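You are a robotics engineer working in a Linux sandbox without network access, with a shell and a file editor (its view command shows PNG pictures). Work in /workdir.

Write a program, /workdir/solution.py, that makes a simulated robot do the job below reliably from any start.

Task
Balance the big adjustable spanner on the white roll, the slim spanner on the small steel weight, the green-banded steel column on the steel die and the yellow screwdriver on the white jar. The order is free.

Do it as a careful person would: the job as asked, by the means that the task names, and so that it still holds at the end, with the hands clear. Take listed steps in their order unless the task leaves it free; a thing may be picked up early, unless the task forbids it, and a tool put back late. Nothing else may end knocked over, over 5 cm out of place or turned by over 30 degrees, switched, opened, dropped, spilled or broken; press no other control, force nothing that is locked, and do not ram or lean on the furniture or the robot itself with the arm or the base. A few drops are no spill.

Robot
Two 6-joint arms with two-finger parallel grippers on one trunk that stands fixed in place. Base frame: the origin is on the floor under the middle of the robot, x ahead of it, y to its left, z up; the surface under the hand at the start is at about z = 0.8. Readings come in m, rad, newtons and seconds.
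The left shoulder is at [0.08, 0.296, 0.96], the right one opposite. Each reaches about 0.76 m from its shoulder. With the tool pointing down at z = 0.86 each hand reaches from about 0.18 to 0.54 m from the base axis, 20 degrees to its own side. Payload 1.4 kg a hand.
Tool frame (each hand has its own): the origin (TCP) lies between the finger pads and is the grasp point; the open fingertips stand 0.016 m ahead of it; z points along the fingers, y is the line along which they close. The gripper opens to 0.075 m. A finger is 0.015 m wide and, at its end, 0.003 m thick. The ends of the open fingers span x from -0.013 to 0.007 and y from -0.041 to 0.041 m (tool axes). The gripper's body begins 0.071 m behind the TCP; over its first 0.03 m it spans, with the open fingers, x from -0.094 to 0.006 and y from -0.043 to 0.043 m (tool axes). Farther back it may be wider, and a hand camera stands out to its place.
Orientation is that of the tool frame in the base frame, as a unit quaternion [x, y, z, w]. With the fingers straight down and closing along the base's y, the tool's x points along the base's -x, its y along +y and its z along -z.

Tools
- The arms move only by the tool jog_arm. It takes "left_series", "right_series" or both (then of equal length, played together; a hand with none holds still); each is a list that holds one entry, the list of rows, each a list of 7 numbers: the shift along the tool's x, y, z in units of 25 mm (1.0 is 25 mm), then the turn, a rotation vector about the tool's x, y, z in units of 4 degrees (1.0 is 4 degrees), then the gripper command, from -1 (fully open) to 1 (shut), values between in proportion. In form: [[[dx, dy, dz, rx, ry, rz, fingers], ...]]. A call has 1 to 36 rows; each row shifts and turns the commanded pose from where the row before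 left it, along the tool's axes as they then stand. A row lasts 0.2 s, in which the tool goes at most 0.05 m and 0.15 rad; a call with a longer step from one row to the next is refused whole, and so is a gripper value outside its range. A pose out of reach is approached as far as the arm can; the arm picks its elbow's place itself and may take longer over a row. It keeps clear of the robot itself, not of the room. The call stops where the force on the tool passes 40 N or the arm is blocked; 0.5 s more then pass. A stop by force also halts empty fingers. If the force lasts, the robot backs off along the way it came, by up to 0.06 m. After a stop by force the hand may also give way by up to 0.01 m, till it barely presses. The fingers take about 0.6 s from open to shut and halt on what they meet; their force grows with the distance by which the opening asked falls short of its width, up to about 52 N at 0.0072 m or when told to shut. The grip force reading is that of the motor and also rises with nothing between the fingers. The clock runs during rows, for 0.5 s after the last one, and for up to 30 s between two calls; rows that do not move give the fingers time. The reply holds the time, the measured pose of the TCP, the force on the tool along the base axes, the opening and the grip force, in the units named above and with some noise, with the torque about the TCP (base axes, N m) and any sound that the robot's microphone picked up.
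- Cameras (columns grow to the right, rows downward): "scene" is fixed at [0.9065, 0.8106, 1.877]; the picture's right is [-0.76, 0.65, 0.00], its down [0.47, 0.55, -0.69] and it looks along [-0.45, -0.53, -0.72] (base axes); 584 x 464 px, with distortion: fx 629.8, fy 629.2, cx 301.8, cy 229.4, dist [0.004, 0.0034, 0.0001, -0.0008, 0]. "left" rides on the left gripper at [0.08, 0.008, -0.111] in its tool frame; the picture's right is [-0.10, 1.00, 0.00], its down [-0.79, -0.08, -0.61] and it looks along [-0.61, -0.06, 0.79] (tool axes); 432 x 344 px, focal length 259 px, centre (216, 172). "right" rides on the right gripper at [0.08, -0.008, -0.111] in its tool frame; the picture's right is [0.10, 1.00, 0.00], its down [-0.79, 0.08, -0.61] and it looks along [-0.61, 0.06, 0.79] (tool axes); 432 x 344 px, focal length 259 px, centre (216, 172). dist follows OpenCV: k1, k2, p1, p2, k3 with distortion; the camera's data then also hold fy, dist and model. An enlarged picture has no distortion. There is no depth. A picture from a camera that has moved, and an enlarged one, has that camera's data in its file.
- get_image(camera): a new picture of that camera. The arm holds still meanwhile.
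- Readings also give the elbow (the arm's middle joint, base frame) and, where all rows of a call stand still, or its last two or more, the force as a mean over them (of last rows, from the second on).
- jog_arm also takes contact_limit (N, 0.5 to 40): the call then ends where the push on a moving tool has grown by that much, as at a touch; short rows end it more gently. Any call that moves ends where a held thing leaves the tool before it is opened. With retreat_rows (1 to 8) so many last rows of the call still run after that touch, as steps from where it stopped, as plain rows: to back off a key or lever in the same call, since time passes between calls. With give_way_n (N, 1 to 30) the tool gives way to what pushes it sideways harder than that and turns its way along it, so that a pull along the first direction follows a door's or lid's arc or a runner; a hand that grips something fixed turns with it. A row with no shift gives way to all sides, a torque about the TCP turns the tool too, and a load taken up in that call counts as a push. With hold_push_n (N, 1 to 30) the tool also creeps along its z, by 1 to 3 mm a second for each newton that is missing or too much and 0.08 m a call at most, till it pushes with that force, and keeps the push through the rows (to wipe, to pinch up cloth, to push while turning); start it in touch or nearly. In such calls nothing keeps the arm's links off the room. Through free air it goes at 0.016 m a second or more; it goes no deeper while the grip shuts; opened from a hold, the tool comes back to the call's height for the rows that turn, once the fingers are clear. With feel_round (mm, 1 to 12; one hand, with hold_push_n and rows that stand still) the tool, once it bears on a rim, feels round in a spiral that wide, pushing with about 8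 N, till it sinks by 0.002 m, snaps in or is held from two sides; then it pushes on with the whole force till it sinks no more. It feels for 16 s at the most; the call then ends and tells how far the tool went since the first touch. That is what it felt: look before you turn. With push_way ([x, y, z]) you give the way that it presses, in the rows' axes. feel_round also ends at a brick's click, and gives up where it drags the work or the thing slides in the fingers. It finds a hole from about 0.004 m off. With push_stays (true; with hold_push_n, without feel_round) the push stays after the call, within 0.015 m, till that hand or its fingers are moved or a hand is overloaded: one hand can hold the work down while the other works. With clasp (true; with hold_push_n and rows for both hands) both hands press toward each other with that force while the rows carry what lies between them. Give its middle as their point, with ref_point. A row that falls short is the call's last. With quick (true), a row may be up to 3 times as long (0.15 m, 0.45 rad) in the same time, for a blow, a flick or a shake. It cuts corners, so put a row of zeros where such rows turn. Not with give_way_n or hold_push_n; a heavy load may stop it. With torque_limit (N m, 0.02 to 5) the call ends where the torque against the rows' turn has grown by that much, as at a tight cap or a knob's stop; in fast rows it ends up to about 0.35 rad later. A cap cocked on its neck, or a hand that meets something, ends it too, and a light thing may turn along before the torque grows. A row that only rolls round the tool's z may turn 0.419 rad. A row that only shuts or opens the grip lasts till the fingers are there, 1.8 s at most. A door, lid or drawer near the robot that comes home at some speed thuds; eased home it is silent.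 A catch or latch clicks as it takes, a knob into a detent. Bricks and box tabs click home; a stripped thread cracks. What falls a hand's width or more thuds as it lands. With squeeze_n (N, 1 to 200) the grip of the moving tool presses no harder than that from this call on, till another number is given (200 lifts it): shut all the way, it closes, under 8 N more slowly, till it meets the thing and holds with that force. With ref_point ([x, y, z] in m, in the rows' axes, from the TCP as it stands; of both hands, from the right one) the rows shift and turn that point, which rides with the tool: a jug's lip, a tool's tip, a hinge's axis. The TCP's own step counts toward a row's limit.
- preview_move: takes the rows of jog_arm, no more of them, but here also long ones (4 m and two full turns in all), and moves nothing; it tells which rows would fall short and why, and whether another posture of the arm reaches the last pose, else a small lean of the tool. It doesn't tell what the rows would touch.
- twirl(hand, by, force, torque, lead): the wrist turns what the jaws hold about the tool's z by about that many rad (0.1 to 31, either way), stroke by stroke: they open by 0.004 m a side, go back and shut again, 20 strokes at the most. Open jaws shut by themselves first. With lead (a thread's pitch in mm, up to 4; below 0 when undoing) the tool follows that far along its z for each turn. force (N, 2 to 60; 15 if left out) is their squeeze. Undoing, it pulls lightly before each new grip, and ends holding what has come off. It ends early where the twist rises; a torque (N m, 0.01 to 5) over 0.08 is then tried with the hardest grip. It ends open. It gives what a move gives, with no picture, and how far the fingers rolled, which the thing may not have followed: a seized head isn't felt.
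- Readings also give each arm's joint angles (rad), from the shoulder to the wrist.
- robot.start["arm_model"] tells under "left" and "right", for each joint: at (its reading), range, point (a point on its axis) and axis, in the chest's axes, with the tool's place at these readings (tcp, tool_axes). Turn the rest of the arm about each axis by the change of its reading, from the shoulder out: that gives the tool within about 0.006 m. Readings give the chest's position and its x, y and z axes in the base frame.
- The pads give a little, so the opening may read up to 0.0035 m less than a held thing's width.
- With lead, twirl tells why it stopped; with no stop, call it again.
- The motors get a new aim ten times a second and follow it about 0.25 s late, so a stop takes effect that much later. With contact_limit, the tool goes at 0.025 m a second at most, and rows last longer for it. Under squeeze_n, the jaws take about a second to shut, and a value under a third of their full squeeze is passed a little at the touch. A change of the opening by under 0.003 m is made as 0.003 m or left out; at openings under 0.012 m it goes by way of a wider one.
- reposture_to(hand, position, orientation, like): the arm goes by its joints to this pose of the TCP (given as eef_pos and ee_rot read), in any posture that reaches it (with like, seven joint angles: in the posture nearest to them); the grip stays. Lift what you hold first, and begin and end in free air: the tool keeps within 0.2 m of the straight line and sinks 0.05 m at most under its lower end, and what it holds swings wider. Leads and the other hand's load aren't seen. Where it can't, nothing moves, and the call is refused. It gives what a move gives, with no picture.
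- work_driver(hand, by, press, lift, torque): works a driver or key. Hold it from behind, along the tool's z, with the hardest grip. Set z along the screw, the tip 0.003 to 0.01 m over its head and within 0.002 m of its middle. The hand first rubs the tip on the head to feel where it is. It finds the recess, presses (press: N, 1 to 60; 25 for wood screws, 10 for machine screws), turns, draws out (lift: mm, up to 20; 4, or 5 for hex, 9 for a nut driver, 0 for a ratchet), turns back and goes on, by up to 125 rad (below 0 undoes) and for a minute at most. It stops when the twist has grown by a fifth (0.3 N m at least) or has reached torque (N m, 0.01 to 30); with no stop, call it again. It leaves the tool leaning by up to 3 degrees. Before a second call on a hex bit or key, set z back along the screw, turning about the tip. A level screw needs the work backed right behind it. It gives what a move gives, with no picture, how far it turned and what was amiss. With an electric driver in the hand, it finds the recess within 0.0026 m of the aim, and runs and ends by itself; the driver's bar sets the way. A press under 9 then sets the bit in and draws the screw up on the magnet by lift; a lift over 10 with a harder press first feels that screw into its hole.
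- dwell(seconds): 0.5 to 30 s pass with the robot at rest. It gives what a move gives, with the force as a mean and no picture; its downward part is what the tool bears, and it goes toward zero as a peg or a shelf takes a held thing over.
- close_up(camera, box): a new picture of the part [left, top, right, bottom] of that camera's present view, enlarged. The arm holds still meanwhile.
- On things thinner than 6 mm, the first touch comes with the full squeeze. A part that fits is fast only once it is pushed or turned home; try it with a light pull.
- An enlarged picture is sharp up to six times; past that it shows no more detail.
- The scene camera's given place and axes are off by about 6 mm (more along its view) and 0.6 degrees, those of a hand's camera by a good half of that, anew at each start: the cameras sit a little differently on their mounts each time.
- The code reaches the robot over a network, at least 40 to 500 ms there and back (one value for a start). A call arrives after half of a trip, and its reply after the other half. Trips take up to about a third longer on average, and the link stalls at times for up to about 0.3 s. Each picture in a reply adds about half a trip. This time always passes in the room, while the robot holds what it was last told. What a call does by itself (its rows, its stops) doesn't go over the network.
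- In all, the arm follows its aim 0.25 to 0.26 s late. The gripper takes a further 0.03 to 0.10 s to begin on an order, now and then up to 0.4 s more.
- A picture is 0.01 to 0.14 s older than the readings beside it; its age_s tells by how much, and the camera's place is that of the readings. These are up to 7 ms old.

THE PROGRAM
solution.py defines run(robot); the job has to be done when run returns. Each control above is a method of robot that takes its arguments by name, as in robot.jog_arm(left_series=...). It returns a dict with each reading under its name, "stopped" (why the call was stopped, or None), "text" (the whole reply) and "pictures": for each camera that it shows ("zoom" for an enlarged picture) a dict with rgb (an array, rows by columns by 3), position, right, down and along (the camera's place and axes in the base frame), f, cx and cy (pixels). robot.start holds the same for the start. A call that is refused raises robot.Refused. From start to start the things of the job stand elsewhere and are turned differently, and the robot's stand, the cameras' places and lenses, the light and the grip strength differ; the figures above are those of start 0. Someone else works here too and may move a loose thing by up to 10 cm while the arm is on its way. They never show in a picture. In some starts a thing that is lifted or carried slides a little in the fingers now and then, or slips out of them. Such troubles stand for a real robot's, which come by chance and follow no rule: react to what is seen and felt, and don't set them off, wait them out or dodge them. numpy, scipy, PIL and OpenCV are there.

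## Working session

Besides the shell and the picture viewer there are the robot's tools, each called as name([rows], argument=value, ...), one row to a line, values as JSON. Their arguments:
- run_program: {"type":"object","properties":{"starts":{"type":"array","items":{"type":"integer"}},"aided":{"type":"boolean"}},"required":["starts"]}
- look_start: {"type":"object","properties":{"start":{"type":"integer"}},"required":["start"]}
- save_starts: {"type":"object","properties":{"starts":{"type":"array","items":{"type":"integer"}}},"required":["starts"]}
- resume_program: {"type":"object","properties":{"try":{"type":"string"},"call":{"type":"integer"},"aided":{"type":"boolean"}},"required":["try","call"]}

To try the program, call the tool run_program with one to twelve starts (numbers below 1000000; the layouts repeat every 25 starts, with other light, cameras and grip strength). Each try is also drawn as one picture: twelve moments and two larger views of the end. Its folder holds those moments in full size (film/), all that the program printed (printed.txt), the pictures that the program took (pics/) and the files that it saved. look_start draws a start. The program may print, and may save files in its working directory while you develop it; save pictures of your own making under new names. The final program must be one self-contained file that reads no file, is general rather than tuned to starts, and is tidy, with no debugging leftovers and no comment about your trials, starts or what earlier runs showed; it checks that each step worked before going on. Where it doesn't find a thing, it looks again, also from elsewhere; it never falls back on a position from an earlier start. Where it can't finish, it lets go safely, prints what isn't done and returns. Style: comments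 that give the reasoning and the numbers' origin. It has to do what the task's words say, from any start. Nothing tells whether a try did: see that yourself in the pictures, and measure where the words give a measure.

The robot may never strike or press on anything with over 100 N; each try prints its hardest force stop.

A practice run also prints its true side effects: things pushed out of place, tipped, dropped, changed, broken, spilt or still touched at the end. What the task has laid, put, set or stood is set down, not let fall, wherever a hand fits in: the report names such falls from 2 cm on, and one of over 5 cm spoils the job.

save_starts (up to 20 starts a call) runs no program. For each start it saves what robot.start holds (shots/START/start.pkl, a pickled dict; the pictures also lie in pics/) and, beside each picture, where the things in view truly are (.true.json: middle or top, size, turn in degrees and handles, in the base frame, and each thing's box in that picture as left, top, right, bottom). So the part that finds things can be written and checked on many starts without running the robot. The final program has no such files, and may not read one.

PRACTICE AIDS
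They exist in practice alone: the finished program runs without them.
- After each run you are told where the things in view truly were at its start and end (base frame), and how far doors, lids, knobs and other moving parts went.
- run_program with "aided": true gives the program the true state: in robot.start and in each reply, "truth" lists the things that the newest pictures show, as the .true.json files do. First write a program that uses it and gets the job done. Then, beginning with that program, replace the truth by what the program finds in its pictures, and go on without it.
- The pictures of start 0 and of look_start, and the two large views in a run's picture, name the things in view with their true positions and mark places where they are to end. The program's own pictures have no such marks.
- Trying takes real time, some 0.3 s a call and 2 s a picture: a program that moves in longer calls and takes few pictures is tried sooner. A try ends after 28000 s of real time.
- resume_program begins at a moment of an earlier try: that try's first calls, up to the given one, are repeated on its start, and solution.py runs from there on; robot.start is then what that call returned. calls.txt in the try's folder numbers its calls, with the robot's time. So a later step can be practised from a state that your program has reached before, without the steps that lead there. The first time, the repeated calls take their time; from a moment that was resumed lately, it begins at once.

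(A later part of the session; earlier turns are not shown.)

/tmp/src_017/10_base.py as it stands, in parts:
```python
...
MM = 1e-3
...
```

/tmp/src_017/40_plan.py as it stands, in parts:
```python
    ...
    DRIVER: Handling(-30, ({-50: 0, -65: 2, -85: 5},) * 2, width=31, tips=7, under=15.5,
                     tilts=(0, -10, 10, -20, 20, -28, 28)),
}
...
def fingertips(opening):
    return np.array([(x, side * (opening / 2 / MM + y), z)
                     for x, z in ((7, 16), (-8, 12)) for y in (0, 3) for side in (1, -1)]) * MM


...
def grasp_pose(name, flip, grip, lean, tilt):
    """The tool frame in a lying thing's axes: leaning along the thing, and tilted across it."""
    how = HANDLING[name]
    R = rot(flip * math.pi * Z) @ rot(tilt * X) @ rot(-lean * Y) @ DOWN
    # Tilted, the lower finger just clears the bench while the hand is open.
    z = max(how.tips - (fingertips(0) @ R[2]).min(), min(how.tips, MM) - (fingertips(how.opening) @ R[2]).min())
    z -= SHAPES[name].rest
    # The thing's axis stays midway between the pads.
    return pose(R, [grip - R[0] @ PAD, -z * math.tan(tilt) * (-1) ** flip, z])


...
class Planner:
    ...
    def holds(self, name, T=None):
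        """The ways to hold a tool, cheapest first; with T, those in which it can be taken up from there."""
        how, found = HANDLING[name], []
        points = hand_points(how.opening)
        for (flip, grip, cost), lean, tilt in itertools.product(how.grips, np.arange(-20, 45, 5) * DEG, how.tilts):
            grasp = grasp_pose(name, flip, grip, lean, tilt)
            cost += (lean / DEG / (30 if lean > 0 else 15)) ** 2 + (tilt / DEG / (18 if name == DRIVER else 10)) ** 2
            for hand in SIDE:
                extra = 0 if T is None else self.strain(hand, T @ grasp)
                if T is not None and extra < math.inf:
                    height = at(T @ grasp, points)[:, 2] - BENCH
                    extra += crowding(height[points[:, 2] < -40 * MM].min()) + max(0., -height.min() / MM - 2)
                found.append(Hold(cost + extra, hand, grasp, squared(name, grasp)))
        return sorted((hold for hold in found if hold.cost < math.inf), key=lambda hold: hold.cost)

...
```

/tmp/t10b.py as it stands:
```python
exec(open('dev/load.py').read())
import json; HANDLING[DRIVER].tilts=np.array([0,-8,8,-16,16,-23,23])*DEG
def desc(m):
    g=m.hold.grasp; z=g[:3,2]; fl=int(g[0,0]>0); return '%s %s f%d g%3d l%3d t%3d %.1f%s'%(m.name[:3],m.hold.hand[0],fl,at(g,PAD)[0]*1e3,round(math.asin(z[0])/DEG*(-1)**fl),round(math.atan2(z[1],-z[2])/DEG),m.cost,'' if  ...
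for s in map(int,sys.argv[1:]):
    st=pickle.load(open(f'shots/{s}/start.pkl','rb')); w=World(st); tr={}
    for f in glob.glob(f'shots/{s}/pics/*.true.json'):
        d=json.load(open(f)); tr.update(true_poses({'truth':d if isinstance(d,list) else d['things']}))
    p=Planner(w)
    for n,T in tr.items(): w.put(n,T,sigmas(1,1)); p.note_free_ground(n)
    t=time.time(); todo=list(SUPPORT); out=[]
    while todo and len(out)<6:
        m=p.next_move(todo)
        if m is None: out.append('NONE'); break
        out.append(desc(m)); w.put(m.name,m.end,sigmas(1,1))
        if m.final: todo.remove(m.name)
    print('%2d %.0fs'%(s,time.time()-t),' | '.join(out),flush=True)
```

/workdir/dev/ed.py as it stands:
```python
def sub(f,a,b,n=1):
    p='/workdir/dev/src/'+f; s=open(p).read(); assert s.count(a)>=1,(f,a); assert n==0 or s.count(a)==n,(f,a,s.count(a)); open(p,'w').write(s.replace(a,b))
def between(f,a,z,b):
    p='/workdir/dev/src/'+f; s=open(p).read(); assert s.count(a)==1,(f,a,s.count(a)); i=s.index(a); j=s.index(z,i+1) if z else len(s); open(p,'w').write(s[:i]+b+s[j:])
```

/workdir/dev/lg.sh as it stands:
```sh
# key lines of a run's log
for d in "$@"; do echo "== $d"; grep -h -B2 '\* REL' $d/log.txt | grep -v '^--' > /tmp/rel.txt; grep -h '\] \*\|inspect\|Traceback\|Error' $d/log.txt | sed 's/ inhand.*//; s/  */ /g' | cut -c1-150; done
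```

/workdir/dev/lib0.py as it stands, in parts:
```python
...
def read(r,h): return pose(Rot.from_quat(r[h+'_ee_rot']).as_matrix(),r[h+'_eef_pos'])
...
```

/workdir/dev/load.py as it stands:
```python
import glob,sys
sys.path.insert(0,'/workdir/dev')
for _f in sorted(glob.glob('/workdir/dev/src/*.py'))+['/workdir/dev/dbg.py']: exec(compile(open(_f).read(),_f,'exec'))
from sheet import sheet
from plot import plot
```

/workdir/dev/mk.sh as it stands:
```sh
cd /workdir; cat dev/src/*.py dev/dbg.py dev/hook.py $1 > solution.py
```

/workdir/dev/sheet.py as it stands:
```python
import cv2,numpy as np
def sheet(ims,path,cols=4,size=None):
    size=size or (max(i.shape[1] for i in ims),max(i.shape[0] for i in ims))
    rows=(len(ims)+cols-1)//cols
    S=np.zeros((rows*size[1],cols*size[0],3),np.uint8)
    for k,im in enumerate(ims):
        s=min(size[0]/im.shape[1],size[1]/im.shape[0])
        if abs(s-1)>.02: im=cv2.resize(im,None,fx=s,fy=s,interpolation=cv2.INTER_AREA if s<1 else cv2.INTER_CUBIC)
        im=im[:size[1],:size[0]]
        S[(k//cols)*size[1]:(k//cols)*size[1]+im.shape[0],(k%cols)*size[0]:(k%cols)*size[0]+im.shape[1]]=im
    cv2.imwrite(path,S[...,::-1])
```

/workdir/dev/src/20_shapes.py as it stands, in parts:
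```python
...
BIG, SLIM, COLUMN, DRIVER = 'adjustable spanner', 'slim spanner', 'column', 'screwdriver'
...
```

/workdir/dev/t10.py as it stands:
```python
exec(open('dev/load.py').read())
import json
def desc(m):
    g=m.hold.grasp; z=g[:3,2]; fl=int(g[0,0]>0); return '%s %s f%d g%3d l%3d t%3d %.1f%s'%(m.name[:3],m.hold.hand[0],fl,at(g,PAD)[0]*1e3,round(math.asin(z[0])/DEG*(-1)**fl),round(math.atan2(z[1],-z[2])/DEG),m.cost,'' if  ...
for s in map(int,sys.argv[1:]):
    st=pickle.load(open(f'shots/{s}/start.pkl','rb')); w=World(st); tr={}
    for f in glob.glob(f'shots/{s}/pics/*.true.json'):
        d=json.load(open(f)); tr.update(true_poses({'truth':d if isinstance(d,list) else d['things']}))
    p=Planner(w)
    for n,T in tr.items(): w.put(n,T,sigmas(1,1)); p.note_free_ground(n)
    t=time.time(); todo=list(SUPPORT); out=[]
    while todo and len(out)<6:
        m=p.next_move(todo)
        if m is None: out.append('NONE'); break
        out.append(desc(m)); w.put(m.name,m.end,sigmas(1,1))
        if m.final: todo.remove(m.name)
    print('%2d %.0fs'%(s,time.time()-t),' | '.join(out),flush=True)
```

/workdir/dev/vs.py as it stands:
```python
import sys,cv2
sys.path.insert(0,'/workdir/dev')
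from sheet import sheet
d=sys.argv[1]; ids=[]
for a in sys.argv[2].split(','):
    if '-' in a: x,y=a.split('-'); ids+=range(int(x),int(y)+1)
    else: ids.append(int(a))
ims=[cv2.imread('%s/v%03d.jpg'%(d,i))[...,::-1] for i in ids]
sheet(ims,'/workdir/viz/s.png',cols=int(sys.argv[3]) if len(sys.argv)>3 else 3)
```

```bash
cd /workdir; grep -n 'slope\|dip=3.3\|def laid' dev/src/*.py; export OMP_NUM_THREADS=1 OPENBLAS_NUM_THREADS=1; sed "s/^import json/import json; HANDLING[DRIVER].tilts=np.array([0,-8,8,-16,16,-23,23])*DEG/" dev/t10.py > /tmp/t10b.py; python /tmp/t10b.py 8 15 2 16 18 19 7; grep -A22 'MOVE scre' runs/017_start108/log.txt | cut -c1-170
```

```text
dev/src/20_shapes.py:27:        slopes = np.vstack([[1, 0], np.diff(self.profile, axis=0), [-1, 0]])
dev/src/20_shapes.py:32:            below, above = (dz * (far * np.cos(a) - r) > dr * (eye[2] - z) for dr, dz in slopes[i:i + 2])
dev/src/20_shapes.py:38:        for (r, z), (dr, dz) in zip(self.profile, slopes[1:]):
dev/src/20_shapes.py:133:def laid(part, origin=(0, 0, 0), dip=0.):
dev/src/20_shapes.py:187:                     (2.5, -4.6), (2.5, 90), (3.1, 105.4)], {12: .5}, 3.5), -3.6 * Z, dip=3.3)],
dev/src/30_vision.py:58:                # Soft slopes, such as those of shadows and sheen, are taken off.
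dev/src/60_job.py:204:            miss, height, slope = measure()
dev/src/60_job.py:205:            if miss < allowed and slope < 5 * DEG and height < contact + (4 if touched else 2) * MM:
 8 7s adj r f0 g  4 l 10 t  0 0.1 | sli r f0 g 28 l 20 t  0 0.5 | scr l f0 g-50 l 25 t 23 4.2 | col r f0 g 18 l 20 t  0 0.4
15 6s scr l f0 g-50 l 25 t-23 4.3 | sli r f1 g-13 l  0 t  0 0.2 | col r f0 g 18 l 35 t  0 1.4 | adj r f1 g 12 l  0 t  0 0.0
 2 7s adj r f0 g  4 l 10 t  0 0.6 | scr l f1 g-50 l  5 t-16 1.5 | sli l f0 g 28 l  0 t  0 0.0 | col r f1 g-18 l 40 t  0 4.7
16 6s adj r f0 g  4 l  0 t  0 0.0 | sli r f1 g-14 l 25 t  0 0.7 | scr r f0 g-50 l 30 t  0 1.4 | col r f0 g 18 l 25 t  0 0.9
18 4s adj r f1 g 12 l  5 t  0 0.0 | sli r f0 g 28 l 25 t  0 0.7 | scr l f1 g-50 l 40 t 23 3.8 | col r f1 g-18 l 20 t  0 0.9
19 6s adj r f1 g 12 l  0 t  0 0.0 | scr l f1 g-50 l 40 t-16 2.8 | sli l f1 g-14 l 20 t  0 0.8 | col r f0 g 18 l 15 t  0 0.3
 7 6s adj r f0 g  4 l  0 t  0 0.0 | sli r f0 g 27 l 35 t  0 1.5 | scr l f0 g-50 l 10 t-16 4.5 | col r f1 g-18 l 15 t -8 0.9
[91] * MOVE scre left f0 g-50 l15 t28 2.7
[94]   v40 grasp [-101.3  -72.2  163.9    5.7   -2.2   -1.8] w49.0 scr 0.58
[97]   v42 grasp [-59.8 -41.1  70.1  -0.6  -0.9  -0.3] w49.0 scr 0.59
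[103]     descend  n=5 err [-0.8  0.2 -0.6] lag [1.2 1.3 8.2]
[105]   v44 grasp [-3.6 -2.8 29.4  0.7 -0.4 -0.1] w49.0 scr 0.53
[108]     descend  n=3 err [-0.7 -0.3  1. ] lag [-1.6  2.3  4.6]
[110]   v46 grasp [-0.  -2.2  9.4 -0.2 -0.3 -0.3] w49.0 scr 0.53
[120]     touch  n=10 err [-0.1 -0.  -1. ] lag [1.  0.5 6.2]
[121] * TRUE screwdriver [0.601, -0.012, 0.815] -105.0 -> [0.61, -0.015, 0.816] -102.0 tilt 14
[123]   v48  inhand [-1.5  1.7 -1.4 -1.   0.4  0. ] w26.5 scr 0.45
[128]   v50 rest [-33.8 -24.   28.3  -0.7   0.2] true 32.6,16.9 z919 t19 inhand [-1.1  1.8  0.6 -1.  -1.3  0.1] w26.0 scr 0.61 jar 0.86
[133]     descend  n=4 err [-0.6  1.1 -1.3] lag [-0.9 -0.7 -0. ]
[136]     x rest [-3.   4.6  5.5  0.   6.9] scr 0.64/0.56 jar 0.71/0.80
[136]   v53 rest [1.7 5.3 2.9 0.2 6.7] true -0.6,-7.9 z904 t19 inhand [  1.8   6.4 -10.3  -0.9   5.3   3. ] w26.0 scr 0.64 jar 0.74
[138]     descend  n=2 err [ 1.2  0.2 -2.9] lag [-0.7 -0.3 -8.4]
[141]     x rest [-3.4  2.4  3.5 -0.2  0.8] scr 0.59/0.63 jar 0.70/0.76
[141]   v56 rest [-0.3  2.9  3.2 -0.1  0.1] true 1.0,-5.0 z905 t18 inhand [  2.    6.8 -10.2  -0.8   4.1   2.7] w25.8 scr 0.59 jar 0.74
[148]     descend  n=7 err [ 0.9 -0.1  0.4] lag [-0.9  1.7  2.5]
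[155]     touch True n=7 err [1.2 0.7 2. ] lag [-0.1  2.   2.1]
[158]     x rest [-2.1 -0.6  1.2  0.2  0.6] scr 0.52/0.62 jar 0.71/0.71
[158]   v59 rest [ 0.2 -0.3  0.   0.2  0.7] true 1.0,-1.5 z902 t18 inhand [  0.9   7.2 -11.   -0.7   4.8   3. ] w25.8 scr 0.56 jar 0.76
[158] * REL rest [ 0.2 -0.3  0.   0.2  0.7] true 1.0,-1.5 z902 t18 inhand [  0.9   7.2 -11.   -0.7   4.8   3. ] lag [-0.1  2.   2.1]
[164]   v61 rest [-4.  -4.9  2.1  2.   1.5] true 0.8,2.5 z900 t0 w52.9 scr 0.67 jar 0.74
```

```bash
cd /workdir; cat > /tmp/e4.py <<'EOF'
exec(open('/workdir/dev/ed.py').read())
sub('40_plan.py',"tilts=(0, -10, 10, -20, 20, -28, 28)","tilts=(0, -8, 8, -16, 16, -23, 23)")
sub('40_plan.py',"(18 if name == DRIVER else 10)","(14 if name == DRIVER else 9)")
sub('40_plan.py',"""    # Tilted, the lower finger just clears the bench while the hand is open.
    z = max(how.tips - (fingertips(0) @ R[2]).min(), min(how.tips, MM) - (fingertips(how.opening) @ R[2]).min())""","""    # Tilted, the hand can come down only till its lower finger, still open, is at the bench.
    z = max(how.tips - (fingertips(0) @ R[2]).min(), -(fingertips(how.opening) @ R[2]).min())""")
EOF
python /tmp/e4.py; export OMP_NUM_THREADS=1 OPENBLAS_NUM_THREADS=1; (python dev/t10.py $(seq 0 12) > /tmp/pa.txt) & python dev/t10.py $(seq 13 24) > /tmp/pb.txt; wait; cat /tmp/pa.txt /tmp/pb.txt | grep -c 'RELAY\|NONE'; cat /tmp/pa.txt /tmp/pb.txt | grep 't.[12][0-9]'; (python dev/mock.py 3 1 1 .3 > /tmp/m1.txt 2>&1) & python dev/mock.py 8 2 1 .3 2>&1 | tail; wait; tail /tmp/m1.txt; sh dev/mk.sh
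```

```text
0
 1 7s adj r f0 g  4 l  0 t  0 0.1 | scr l f0 g-50 l  5 t 16 1.3 | sli l f0 g 28 l -5 t  0 0.2 | col r f0 g 18 l 40 t  0 3.5
 2 5s adj r f0 g  4 l 10 t  0 0.6 | scr l f1 g-50 l  5 t-16 2.1 | sli l f0 g 28 l  0 t  0 0.0 | col r f1 g-18 l 40 t  0 4.7
 7 6s adj r f0 g  4 l  0 t  0 0.0 | sli r f0 g 27 l 35 t  0 1.5 | scr l f0 g-50 l 10 t-16 5.0 | col r f1 g-18 l 15 t -8 1.1
 8 5s adj r f0 g  4 l 10 t  0 0.1 | sli r f0 g 28 l 20 t  0 0.5 | scr l f0 g-50 l 25 t 23 5.3 | col r f0 g 18 l 20 t  0 0.4
11 5s adj r f0 g  4 l 10 t  0 0.1 | sli l f1 g-14 l 30 t  0 1.3 | scr l f0 g-50 l -5 t 16 1.4 | col l f0 g 18 l 40 t -8 2.8
15 6s scr l f0 g-50 l 25 t-23 5.4 | sli r f1 g-13 l  0 t  0 0.2 | col r f0 g 18 l 35 t  0 1.4 | adj r f1 g 12 l  0 t  0 0.0
18 5s adj r f1 g 12 l  5 t  0 0.0 | sli r f0 g 28 l 25 t  0 0.7 | scr l f1 g-50 l 40 t 23 4.9 | col r f1 g-18 l 20 t  0 0.9
19 6s adj r f1 g 12 l  0 t  0 0.0 | scr l f1 g-50 l 40 t-16 3.3 | sli l f1 g-14 l 20 t  0 0.8 | col r f0 g 18 l 15 t  0 0.3
SLIP slim spanner
slim spanner: the held thing left the tool
MOVED column
column: the column is not seen where it was
MOVED screwdriver
screwdriver: the screwdriver is not seen where it was
SLIDE screwdriver
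All four tools were seen balanced on their supports, with the hands clear.
8 2 92s [411] {'adj': 0.7, 'sli': 0.4, 'col': 0.7, 'scr': 0.6}
MOVED roll
MOVED die
SLIDE column
SLIP column
column: the held thing left the tool
SLIDE column
All four tools were seen balanced on their supports, with the hands clear.
3 1 89s [391] {'adj': 0.8, 'sli': 0.4, 'col': 0.7, 'scr': 0.4}
```

```bash
cd /workdir; sh dev/mk.sh; python -c "import ast;ast.parse(open('solution.py').read())"; grep -c 'tilts=(0, -8, 8, -16' solution.py
```

```text
1
```

run_program(starts=[133,103,104,105,109,112], aided=true)

```text
start 133: the program ran to its end; ended at 425 s after 354 calls; force stops 0; side effects: none; picture: runs/019_start133/film.png
truly, at the start (base frame, m): adjustable spanner middle [0.398, -0.254, 0.808], turned -72.0 degrees; label roll middle [0.49, -0.525, 0.82], turned -97.0 degrees; spanner middle [0.412, -0.039, 0.804], turned 79.0 degrees; test weight middle [0.483, -0.052, 0.823], turned 42.0 degrees; green-banded steel column middle [0.549, -0.378, 0.807], turned -8.0 degrees; pellet die middle [0.51, -0.255, 0.833], turned -149.0 degrees; flat screwdriver middle [0.601, -0.012, 0.815], turned -105.0 degrees; blending jar middle [0.499, 0.308, 0.842], turned 21.0 degrees; pen middle [0.68, -0.181, 0.805], turned -90.0 degrees
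truly, at the end (base frame, m): adjustable spanner middle [0.465, -0.526, 0.846], turned -1.0 degrees; label roll middle [0.49, -0.525, 0.82], turned -97.0 degrees; spanner middle [0.476, -0.054, 0.848], turned 30.0 degrees; test weight middle [0.483, -0.052, 0.823], turned 42.0 degrees; green-banded steel column middle [0.509, -0.255, 0.873], turned -60.0 degrees; pellet die middle [0.51, -0.255, 0.833], turned -149.0 degrees; flat screwdriver middle [0.527, 0.312, 0.9], turned 0.0 degrees; blending jar middle [0.499, 0.308, 0.842], turned 21.0 degrees
truly, parts that move: middle monitor panel turns from -4 (shut) to 18 (open) degrees: -0.1 at the start, -0.1 to -0.1 on the way, -0.1 at the end; left monitor panel turns from -4 (shut) to 18 (open) degrees: -0.1 at the start, -0.1 to -0.1 on the way, -0.1 at the end
All four tools were seen balanced on their supports, with the hands clear.

start 103: the program ran to its end; ended at 346 s after 335 calls; force stops 0; side effects: none; picture: runs/019_start103/film.png
truly, at the start (base frame, m): adjustable spanner middle [0.366, -0.04, 0.808], turned -72.0 degrees; label roll middle [0.368, -0.298, 0.82], turned 60.0 degrees; spanner middle [0.36, 0.167, 0.804], turned -127.0 degrees; test weight middle [0.542, 0.061, 0.823], turned 46.0 degrees; green-banded steel column middle [0.574, -0.012, 0.807], turned -170.0 degrees; pellet die middle [0.519, -0.097, 0.833], turned 155.0 degrees; flat screwdriver middle [0.544, 0.247, 0.815], turned -90.0 degrees; blending jar middle [0.409, 0.395, 0.842], turned -66.0 degrees; columns drawer middle [0.5, 0.1, 0.622], slid to 0.0 (shut 0.0, open 0.38)
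truly, at the end (base frame, m): adjustable spanner middle [0.391, -0.289, 0.846], turned -161.0 degrees; label roll middle [0.368, -0.298, 0.82], turned 60.0 degrees; spanner middle [0.548, 0.056, 0.848], turned 150.0 degrees; test weight middle [0.542, 0.061, 0.823], turned 46.0 degrees; green-banded steel column middle [0.517, -0.097, 0.873], turned -180.0 degrees; pellet die middle [0.519, -0.097, 0.833], turned 155.0 degrees; flat screwdriver middle [0.382, 0.405, 0.9], turned 160.0 degrees; blending jar middle [0.409, 0.395, 0.842], turned -66.0 degrees
truly, parts that move: columns drawer slides from 0 (shut) to 380 (open) mm: 0 at the start, 0 to 0 on the way, 0 at the end; middle monitor panel turns from -4 (shut) to 18 (open) degrees: -0.1 at the start, -0.1 to -0.1 on the way, -0.1 at the end; left monitor panel turns from -4 (shut) to 18 (open) degrees: -0.1 at the start, -0.1 to -0.1 on the way, -0.1 at the end; guard columns drawer slides from 0 (shut) to 380 (open) mm: 0 at the start, 0 to 0 on the way, 0 at the end
adjustable spanner: the adjustable spanner is not seen where it was
All four tools were seen balanced on their supports, with the hands clear.

start 104: the program ran to its end; ended at 461 s after 297 calls; force stops 0; side effects: none; picture: runs/019_start104/film.png
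truly, at the start (base frame, m): adjustable spanner middle [0.315, -0.388, 0.808], turned 102.0 degrees; label roll middle [0.509, -0.601, 0.82], turned 90.0 degrees; spanner middle [0.421, -0.018, 0.804], turned -22.0 degrees; test weight middle [0.459, -0.144, 0.823], turned 53.0 degrees; green-banded steel column middle [0.51, -0.407, 0.807], turned -178.0 degrees; pellet die middle [0.444, -0.324, 0.833], turned 166.0 degrees; flat screwdriver middle [0.54, -0.026, 0.815], turned -90.0 degrees; blending jar middle [0.45, 0.093, 0.842], turned 180.0 degrees; pen middle [0.63, -0.226, 0.805], turned -90.0 degrees; computer mouse middle [0.689, 0.268, 0.819], turned -75.0 degrees; middle monitor panel middle [0.738, -0.342, 1.04], turned to -0.1 degrees (shut -4.0, open 18.0)
truly, at the end (base frame, m): adjustable spanner middle [0.534, -0.611, 0.846], turned 160.0 degrees; label roll middle [0.509, -0.601, 0.82], turned 90.0 degrees; spanner middle [0.46, -0.15, 0.848], turned 102.0 degrees; test weight middle [0.459, -0.144, 0.823], turned 53.0 degrees; green-banded steel column middle [0.453, -0.365, 0.807], turned -156.0 degrees; pellet die middle [0.444, -0.324, 0.833], turned 166.0 degrees; flat screwdriver middle [0.436, 0.066, 0.9], turned -119.0 degrees; blending jar middle [0.45, 0.093, 0.842], turned 180.0 degrees
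truly, parts that move: middle monitor panel turns from -4 (shut) to 18 (open) degrees: -0.1 at the start, -0.1 to -0.1 on the way, -0.1 at the end; column oven door turns from 0 (shut) to 110 (open) degrees: 0 at the start, 0 to 0 on the way, 0 at the end; columns drawer slides from 0 (shut) to 380 (open) mm: 0 at the start, 0 to 0 on the way, 0 at the end; guard columns drawer slides from 0 (shut) to 380 (open) mm: 0 at the start, 0 to 0 on the way, 0 at the end
adjustable spanner: the adjustable spanner is not seen where it was
column: stopped in row 10 (right hand): the held thing left the tool; the commanded pose is now the measured one
Not done: the column is not balanced on the die.

start 105: the program ran to its end; ended at 370 s after 319 calls; force stops 0; side effects: none; picture: runs/019_start105/film.png
truly, at the start (base frame, m): adjustable spanner middle [0.31, -0.386, 0.808], turned 73.0 degrees; label roll middle [0.433, -0.627, 0.82], turned 148.0 degrees; spanner middle [0.339, -0.091, 0.804], turned -113.0 degrees; test weight middle [0.443, -0.034, 0.823], turned -103.0 degrees; green-banded steel column middle [0.459, -0.431, 0.807], turned 11.0 degrees; pellet die middle [0.452, -0.36, 0.833], turned -66.0 degrees; flat screwdriver middle [0.543, 0.05, 0.815], turned -96.0 degrees; blending jar middle [0.378, 0.081, 0.842], turned 26.0 degrees; pen middle [0.63, -0.257, 0.805], turned -90.0 degrees; keyboard middle [0.55, 0.57, 0.813], turned -86.0 degrees; left monitor panel middle [0.728, 0.425, 1.067], turned to -0.1 degrees (shut -4.0, open 18.0); computer mouse middle [0.689, 0.218, 0.819], turned -75.0 degrees
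truly, at the end (base frame, m): adjustable spanner middle [0.408, -0.628, 0.846], turned 0.0 degrees; label roll middle [0.433, -0.627, 0.82], turned 148.0 degrees; spanner middle [0.444, -0.041, 0.848], turned 110.0 degrees; test weight middle [0.443, -0.034, 0.823], turned -103.0 degrees; green-banded steel column middle [0.451, -0.361, 0.873], turned 61.0 degrees; pellet die middle [0.452, -0.36, 0.833], turned -66.0 degrees; flat screwdriver middle [0.349, 0.091, 0.9], turned 161.0 degrees; blending jar middle [0.378, 0.081, 0.842], turned 26.0 degrees
truly, parts that move: left monitor panel turns from -4 (shut) to 18 (open) degrees: -0.1 at the start, -0.1 to -0.1 on the way, -0.1 at the end; column oven door turns from 0 (shut) to 110 (open) degrees: 0 at the start, 0 to 0 on the way, 0 at the end; middle monitor panel turns from -4 (shut) to 18 (open) degrees: -0.1 at the start, -0.1 to -0.1 on the way, -0.1 at the end; data computer power key slides from 0 (shut) to 3 (open) mm: -0 at the start, -0 to -0 on the way, -0 at the end
All four tools were seen balanced on their supports, with the hands clear.

start 109: the program ran to its end; ended at 351 s after 341 calls; force stops 0; side effects: none; picture: runs/019_start109/film.png
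truly, at the start (base frame, m): adjustable spanner middle [0.35, -0.224, 0.808], turned -3.0 degrees; label roll middle [0.46, -0.446, 0.82], turned -137.0 degrees; spanner middle [0.336, 0.154, 0.804], turned -158.0 degrees; test weight middle [0.371, 0.069, 0.823], turned -20.0 degrees; green-banded steel column middle [0.513, -0.053, 0.807], turned 1.0 degrees; pellet die middle [0.552, -0.124, 0.833], turned 33.0 degrees; flat screwdriver middle [0.524, 0.164, 0.815], turned -103.0 degrees; blending jar middle [0.408, 0.258, 0.842], turned 38.0 degrees; columns drawer middle [0.45, 0.1, 0.622], slid to 0.0 (shut 0.0, open 0.38); pen middle [0.63, -0.032, 0.805], turned -90.0 degrees
truly, at the end (base frame, m): adjustable spanner middle [0.436, -0.448, 0.846], turned -1.0 degrees; label roll middle [0.46, -0.446, 0.82], turned -137.0 degrees; spanner middle [0.364, 0.064, 0.848], turned 40.0 degrees; test weight middle [0.371, 0.069, 0.823], turned -20.0 degrees; green-banded steel column middle [0.553, -0.123, 0.873], turned 21.0 degrees; pellet die middle [0.552, -0.124, 0.833], turned 33.0 degrees; flat screwdriver middle [0.38, 0.268, 0.9], turned 160.0 degrees; blending jar middle [0.408, 0.258, 0.842], turned 38.0 degrees
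truly, parts that move: columns drawer slides from 0 (shut) to 380 (open) mm: 0 at the start, 0 to 0 on the way, 0 at the end; middle monitor panel turns from -4 (shut) to 18 (open) degrees: -0.1 at the start, -0.1 to -0.1 on the way, -0.1 at the end; left monitor panel turns from -4 (shut) to 18 (open) degrees: -0.1 at the start, -0.1 to -0.1 on the way, -0.1 at the end
slim spanner: the slim spanner is not seen where it was
All four tools were seen balanced on their supports, with the hands clear.

start 112: the program ran to its end; ended at 418 s after 376 calls; force stops 0; side effects: none; picture: runs/019_start112/film.png
truly, at the start (base frame, m): adjustable spanner middle [0.356, -0.173, 0.808], turned -96.0 degrees; label roll middle [0.377, -0.416, 0.82], turned -123.0 degrees; spanner middle [0.364, 0.28, 0.804], turned -104.0 degrees; test weight middle [0.557, 0.117, 0.823], turned 73.0 degrees; green-banded steel column middle [0.558, -0.111, 0.807], turned 81.0 degrees; pellet die middle [0.459, -0.049, 0.833], turned 5.0 degrees; flat screwdriver middle [0.517, 0.235, 0.815], turned 148.0 degrees; blending jar middle [0.43, 0.44, 0.842], turned 160.0 degrees; columns drawer middle [0.5, 0.05, 0.622], slid to 0.0 (shut 0.0, open 0.38); pen middle [0.68, 0.023, 0.805], turned -90.0 degrees
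truly, at the end (base frame, m): adjustable spanner middle [0.401, -0.403, 0.846], turned -151.0 degrees; label roll middle [0.377, -0.416, 0.82], turned -123.0 degrees; spanner middle [0.563, 0.111, 0.848], turned 151.0 degrees; test weight middle [0.557, 0.117, 0.823], turned 73.0 degrees; green-banded steel column middle [0.458, -0.05, 0.873], turned 1.0 degrees; pellet die middle [0.459, -0.049, 0.833], turned 5.0 degrees; flat screwdriver middle [0.4, 0.438, 0.9], turned -179.0 degrees; blending jar middle [0.43, 0.44, 0.842], turned 160.0 degrees
truly, parts that move: columns drawer slides from 0 (shut) to 380 (open) mm: 0 at the start, 0 to 0 on the way, 0 at the end; middle monitor panel turns from -4 (shut) to 18 (open) degrees: -0.1 at the start, -0.1 to -0.1 on the way, -0.1 at the end; left monitor panel turns from -4 (shut) to 18 (open) degrees: -0.1 at the start, -0.1 to -0.1 on the way, -0.1 at the end
adjustable spanner: the adjustable spanner is not seen where it was
slim spanner: stopped in row 6 (left hand): the held thing left the tool; the commanded pose is now the measured one
All four tools were seen balanced on their supports, with the hands clear.
```

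```bash
cd /workdir; sh dev/lg.sh runs/019_start104; tail -12 runs/019_start104/log.txt | cut -c1-200
```

```text
== runs/019_start104
[20] inspect adj 0.00 sli 0.00 col 0.00 scr 0.00 rol 0.00 wei 0.68 die 0.00 jar 0.00
[20] * MOVE adju right f1 g12 l30 t0 1.3
[24] * TRUE adjustable spanner [0.315, -0.388, 0.808] 102.0 -> [0.356, -0.419, 0.808] 101.0 tilt 0
[25] * TRUE adjustable spanner [0.356, -0.419, 0.808] 101.0 -> [0.382, -0.438, 0.808] 100.0 tilt 0
[26] * TROUBLE the adjustable spanner is not seen where it was
[33] * confirm scene adju v20 0.04 no [ 300.2 -393.7 807.4] off 93
[34] inspect adj 0.71 sli 0.00 col 0.00 scr 0.00 rol 0.00 wei 0.00 die 0.00 jar 0.00
[34] * MOVE adju right f1 g12 l30 t0 1.4
[90] * REL rest [-1. 2.1 -0.8 -0.2 -2.1] true 2.9,-1.3 z848 t2
[101] inspect adj 0.58B sli 0.75 col 0.64 scr 0.77 rol 0.84 wei 0.64 die 0.59 jar 0.79
[101] * MOVE slim right f0 g28 l10 t0 0.1
[171] * REL rest [ 0.5 -0.9 0.2 -0.2 -0.8] true -0.9,-0.3 z848 t1
[182] inspect adj 0.58B sli 0.71B col 0.64 scr 0.77 rol 0.84 wei 0.75 die 0.59 jar 0.79
[182] * MOVE scre right f1 g-50 l40 t8 2.4
[239] * REL rest [ 0.1 0.6 -0.7 -0. 0.1] true -0.4,-0.8 z901 t0
[250] inspect adj 0.58B sli 0.71B col 0.63 scr 0.72B rol 0.84 wei 0.74 die 0.59 jar 0.79
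[250] * MOVE colu right f0 g18 l10 t0 0.1
[284] * STOPPED stopped in row 10 (right hand): the held thing left the tool; the comm tcp z 845
[284] * TROUBLE stopped in row 10 (right hand): the held thing left the tool; the commanded pose is now th
[291] * confirm scene colu v109 0.07 no [ 417.1 -361.7 807. ] off 36
[292] * confirm scene colu v110 0.38 no [ 620. -230. 807.] off 215
[293] * confirm scene colu v111 0.39 no [ 620. -230. 807.] off 215
[294] * confirm scene colu v112 0.38 no [ 620. -217.5 807. ] off 223
[296] * confirm scene colu v114 0.42 no [ 612.5 -222.5 819.8] off 214
[297] * confirm scene colu v115 0.37 no [ 600. -200. 844.3] off 221
[297] inspect adj 0.00B sli 0.00B col 0.37 scr 0.00B rol 0.00 wei 0.00 die 0.00 jar 0.00
[281]     x n2 [1.  0.1 1.1 0.1 1.1 0.1] col 0.65/0.46 col 0.54/0.72
[281]   v107  inhand [0.9 0.1 1.1 0.  0.9 0.1] w11.5 col 0.65
[284] * STOPPED stopped in row 10 (right hand): the held thing left the tool; the comm tcp z 845
[284] * TROUBLE stopped in row 10 (right hand): the held thing left the tool; the commanded pose is now th
[291] * confirm scene colu v109 0.07 no [ 417.1 -361.7  807. ] off 36
[292] * confirm scene colu v110 0.38 no [ 620. -230.  807.] off 215
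[293] * confirm scene colu v111 0.39 no [ 620. -230.  807.] off 215
[294] * confirm scene colu v112 0.38 no [ 620.  -217.5  807. ] off 223
[295]   confirm scene colu v113 0.43 OK [ 607.5 -220.   832.5] off 212
[296] * confirm scene colu v114 0.42 no [ 612.5 -222.5  819.8] off 214
[297] * confirm scene colu v115 0.37 no [ 600.  -200.   844.3] off 221
[297]   inspect adj 0.00B sli 0.00B col 0.37 scr 0.00B rol 0.00 wei 0.00 die 0.00 jar 0.00
```

```bash
cd /workdir; sh dev/lg.sh runs/019_start{133,103,105,109,112} | grep -v 'inspect'
```

```text
== runs/019_start133
[18] * MOVE adju right f0 g4 l15 t0 0.3
[77] * REL rest [0.1 0.3 1.2 0.7 2.1] true 1.0,1.0 z849 t2
[88] * MOVE slim right f0 g28 l20 t0 0.5
[117] * TRUE slim spanner [0.412, -0.039, 0.804] 79.0 -> [0.408, -0.037, 0.804] 80.0 tilt 1
[146] * REL rest [-0.4 0.6 -0.4 0.5 0. ] true 0.1,-1.8 z848 t1
[157] * MOVE colu right f1 g-18 l20 t0 0.4
[216] * REL rest [-0.4 0.3 -0.4 -0.1 0.2] true 0.5,0.9 z874 t0
[227] * MOVE scre right f1 g-50 l35 t23 8.1 RELAY
[271] * REL 
[279] * MOVE scre left f0 g-50 l10 t0 0.2
[343] * REL rest [ 0.4 1.7 1.2 -0. 0.1] true 2.0,-4.0 z901 t1
== runs/019_start103
[18] * MOVE adju right f1 g12 l0 t0 0.0
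[25] * TRUE adjustable spanner [0.366, -0.04, 0.808] -72.0 -> [0.395, -0.093, 0.808] -72.0 tilt 0
[32] * TROUBLE the adjustable spanner is not seen where it was
[39] * confirm scene adju v20 0.17 no [370.2 -39.3 807.4] off 59
[40] * MOVE adju right f1 g12 l0 t0 0.0
[102] * REL rest [-0. 0.7 0. -0.3 0.6] true 0.7,1.0 z849 t2
[113] * MOVE scre left f1 g-50 l5 t0 0.3
[171] * REL rest [-1.1 -0.6 -1.3 -0.3 0.9] true 2.1,0.5 z902 t0
[182] * MOVE colu right f0 g18 l35 t0 3.2
[247] * REL rest [-0.8 0.6 -0.7 0.3 -0.2] true -2.0,0.0 z873 t1
[259] * MOVE slim left f1 g-14 l30 t0 1.1
[324] * REL rest [-1.2 -0. 1. 0. -0.6] true 1.6,-0.8 z848 t1
== runs/019_start105
[18] * confirm scene colu v12 0.37 no [330. -87.5 807. ] off 367
[20] * MOVE adju right f0 g4 l10 t0 0.2
[80] * REL rest [0.3 0.2 0.2 1.2 0.7] true 1.0,0.6 z849 t1
[91] * MOVE slim right f1 g-14 l0 t0 0.1
[156] * REL rest [-0.1 0.1 0.1 -0.2 0.2] true -0.1,-1.5 z848 t0
[167] * MOVE scre left f1 g-50 l5 t8 0.6
[227] * REL rest [ 0.8 0.2 -0.8 -0.2 0.5] true 0.6,-0.6 z902 t1
[238] * MOVE colu right f0 g18 l0 t0 1.1
[308] * REL rest [ 0.5 0.1 -1.5 0.3 -1.1] true 1.4,-0.4 z875 t2
== runs/019_start109
[18] * MOVE adju right f0 g4 l0 t0 0.0
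[76] * REL rest [ 0.4 -0.3 -0.7 0.2 -3.3] true -0.0,1.4 z846 t3
[87] * MOVE slim left f1 g-14 l15 t0 0.4
[94] * TRUE slim spanner [0.336, 0.154, 0.804] -158.0 -> [0.395, 0.153, 0.804] -159.0 tilt 1
[95] * TRUE slim spanner [0.395, 0.153, 0.804] -159.0 -> [0.42, 0.152, 0.804] -159.0 tilt 1
[101] * TROUBLE the slim spanner is not seen where it was
[108] * confirm scene slim v42 0.05 no [332.5 149. 803.9] off 88
[109] * MOVE slim left f1 g-14 l5 t0 0.8
[183] * REL rest [-1.2 0. 0.4 -0.6 0.1] true 1.6,-0.7 z848 t1
[194] * MOVE scre left f1 g-50 l5 t0 0.1
[259] * REL rest [ 0.1 0. -2.3 -0.4 1. ] true 0.3,-0.2 z900 t0
[270] * MOVE colu right f0 g18 l30 t0 1.7
[330] * REL rest [ 0.8 0.7 -0.5 -0.2 -0.2] true -1.3,-0.6 z873 t1
== runs/019_start112
[17] * confirm scene colu v11 0.26 no [670. 30. 807.] off 180
[18] * confirm scene colu v12 0.25 no [670. 42.5 807. ] off 190
[22] * MOVE adju right f1 g12 l0 t0 0.0
[26] * TRUE adjustable spanner [0.356, -0.173, 0.808] -96.0 -> [0.356, -0.204, 0.808] -96.0 tilt 0
[27] * TRUE adjustable spanner [0.356, -0.204, 0.808] -96.0 -> [0.356, -0.234, 0.808] -96.0 tilt 0
[28] * TRUE adjustable spanner [0.356, -0.234, 0.808] -96.0 -> [0.356, -0.24, 0.808] -96.0 tilt 0
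[28] * TROUBLE the adjustable spanner is not seen where it was
[35] * confirm scene adju v22 0.25 no [ 346. -179.8 807.5] off 61
[36] * MOVE adju right f1 g12 l0 t0 0.0
[97] * REL rest [-2.1 1.9 2.2 -0.6 1. ] true 3.3,-0.7 z848 t1
[108] * MOVE scre left f1 g-50 l15 t0 0.6
[168] * REL rest [ 1.1 1.5 -1.1 0. 0.4] true -0.0,-1.5 z901 t1
[179] * MOVE slim left f1 g-14 l30 t0 1.1
[214] * STOPPED stopped in row 6 (left hand): the held thing left the tool; the comman tcp z 818
[214] * TROUBLE stopped in row 6 (left hand): the held thing left the tool; the commanded pose is now the 
[221] * MOVE slim left f1 g-14 l30 t0 1.1
[285] * REL rest [-1.2 0.9 0.4 -0.1 -0. ] true 1.5,-1.0 z848 t1
[296] * MOVE colu right f0 g18 l30 t0 1.0
[365] * REL rest [-0.4 -0.4 -1.2 0.3 -0. ] true 1.0,1.0 z873 t1
```

```bash
cd /workdir; python dev/vs.py runs/019_start104 108,109,110,113,114,115 3; sed -n '/MOVE colu/,$p' runs/019_start104/log.txt | head -16 | cut -c1-150
```

```text
[250] * MOVE colu right f0 g18 l10 t0 0.1
[253]   v98 grasp [-83.2  -3.2 141.2  -0.1  -0.1   0.1] w29.8 col 0.60
[256]   v100 grasp [-43.8   0.1  71.5   0.1   0.2   0.1] w29.8 col 0.61
[261]     descend  n=4 err [-1.   0.6  0.5] lag [-0.8 -0.2  3.5]
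[263]   v102 grasp [-1.   0.  30.   0.2 -0.1  0.4] w29.8 col 0.62
[268]     descend  n=5 err [0.1 0.  0.3] lag [ 1.7 -1.   4.7]
[270]   v104 grasp [ 0.5 -0.1  8.1  0.1 -0.7  0.4] w29.8 col 0.63
[277]     touch  n=7 err [-1.9 -0.3 -0.7] lag [ 0.5 -0.9  4.1]
[281]     x n2 [1.  0.1 1.1 0.1 1.1 0.1] col 0.65/0.46 col 0.54/0.72
[281]   v107  inhand [0.9 0.1 1.1 0.  0.9 0.1] w11.5 col 0.65
[284] * STOPPED stopped in row 10 (right hand): the held thing left the tool; the comm tcp z 845
[284] * TROUBLE stopped in row 10 (right hand): the held thing left the tool; the commanded pose is now th
[291] * confirm scene colu v109 0.07 no [ 417.1 -361.7  807. ] off 36
[292] * confirm scene colu v110 0.38 no [ 620. -230.  807.] off 215
[293] * confirm scene colu v111 0.39 no [ 620. -230.  807.] off 215
[294] * confirm scene colu v112 0.38 no [ 620.  -217.5  807. ] off 223
```

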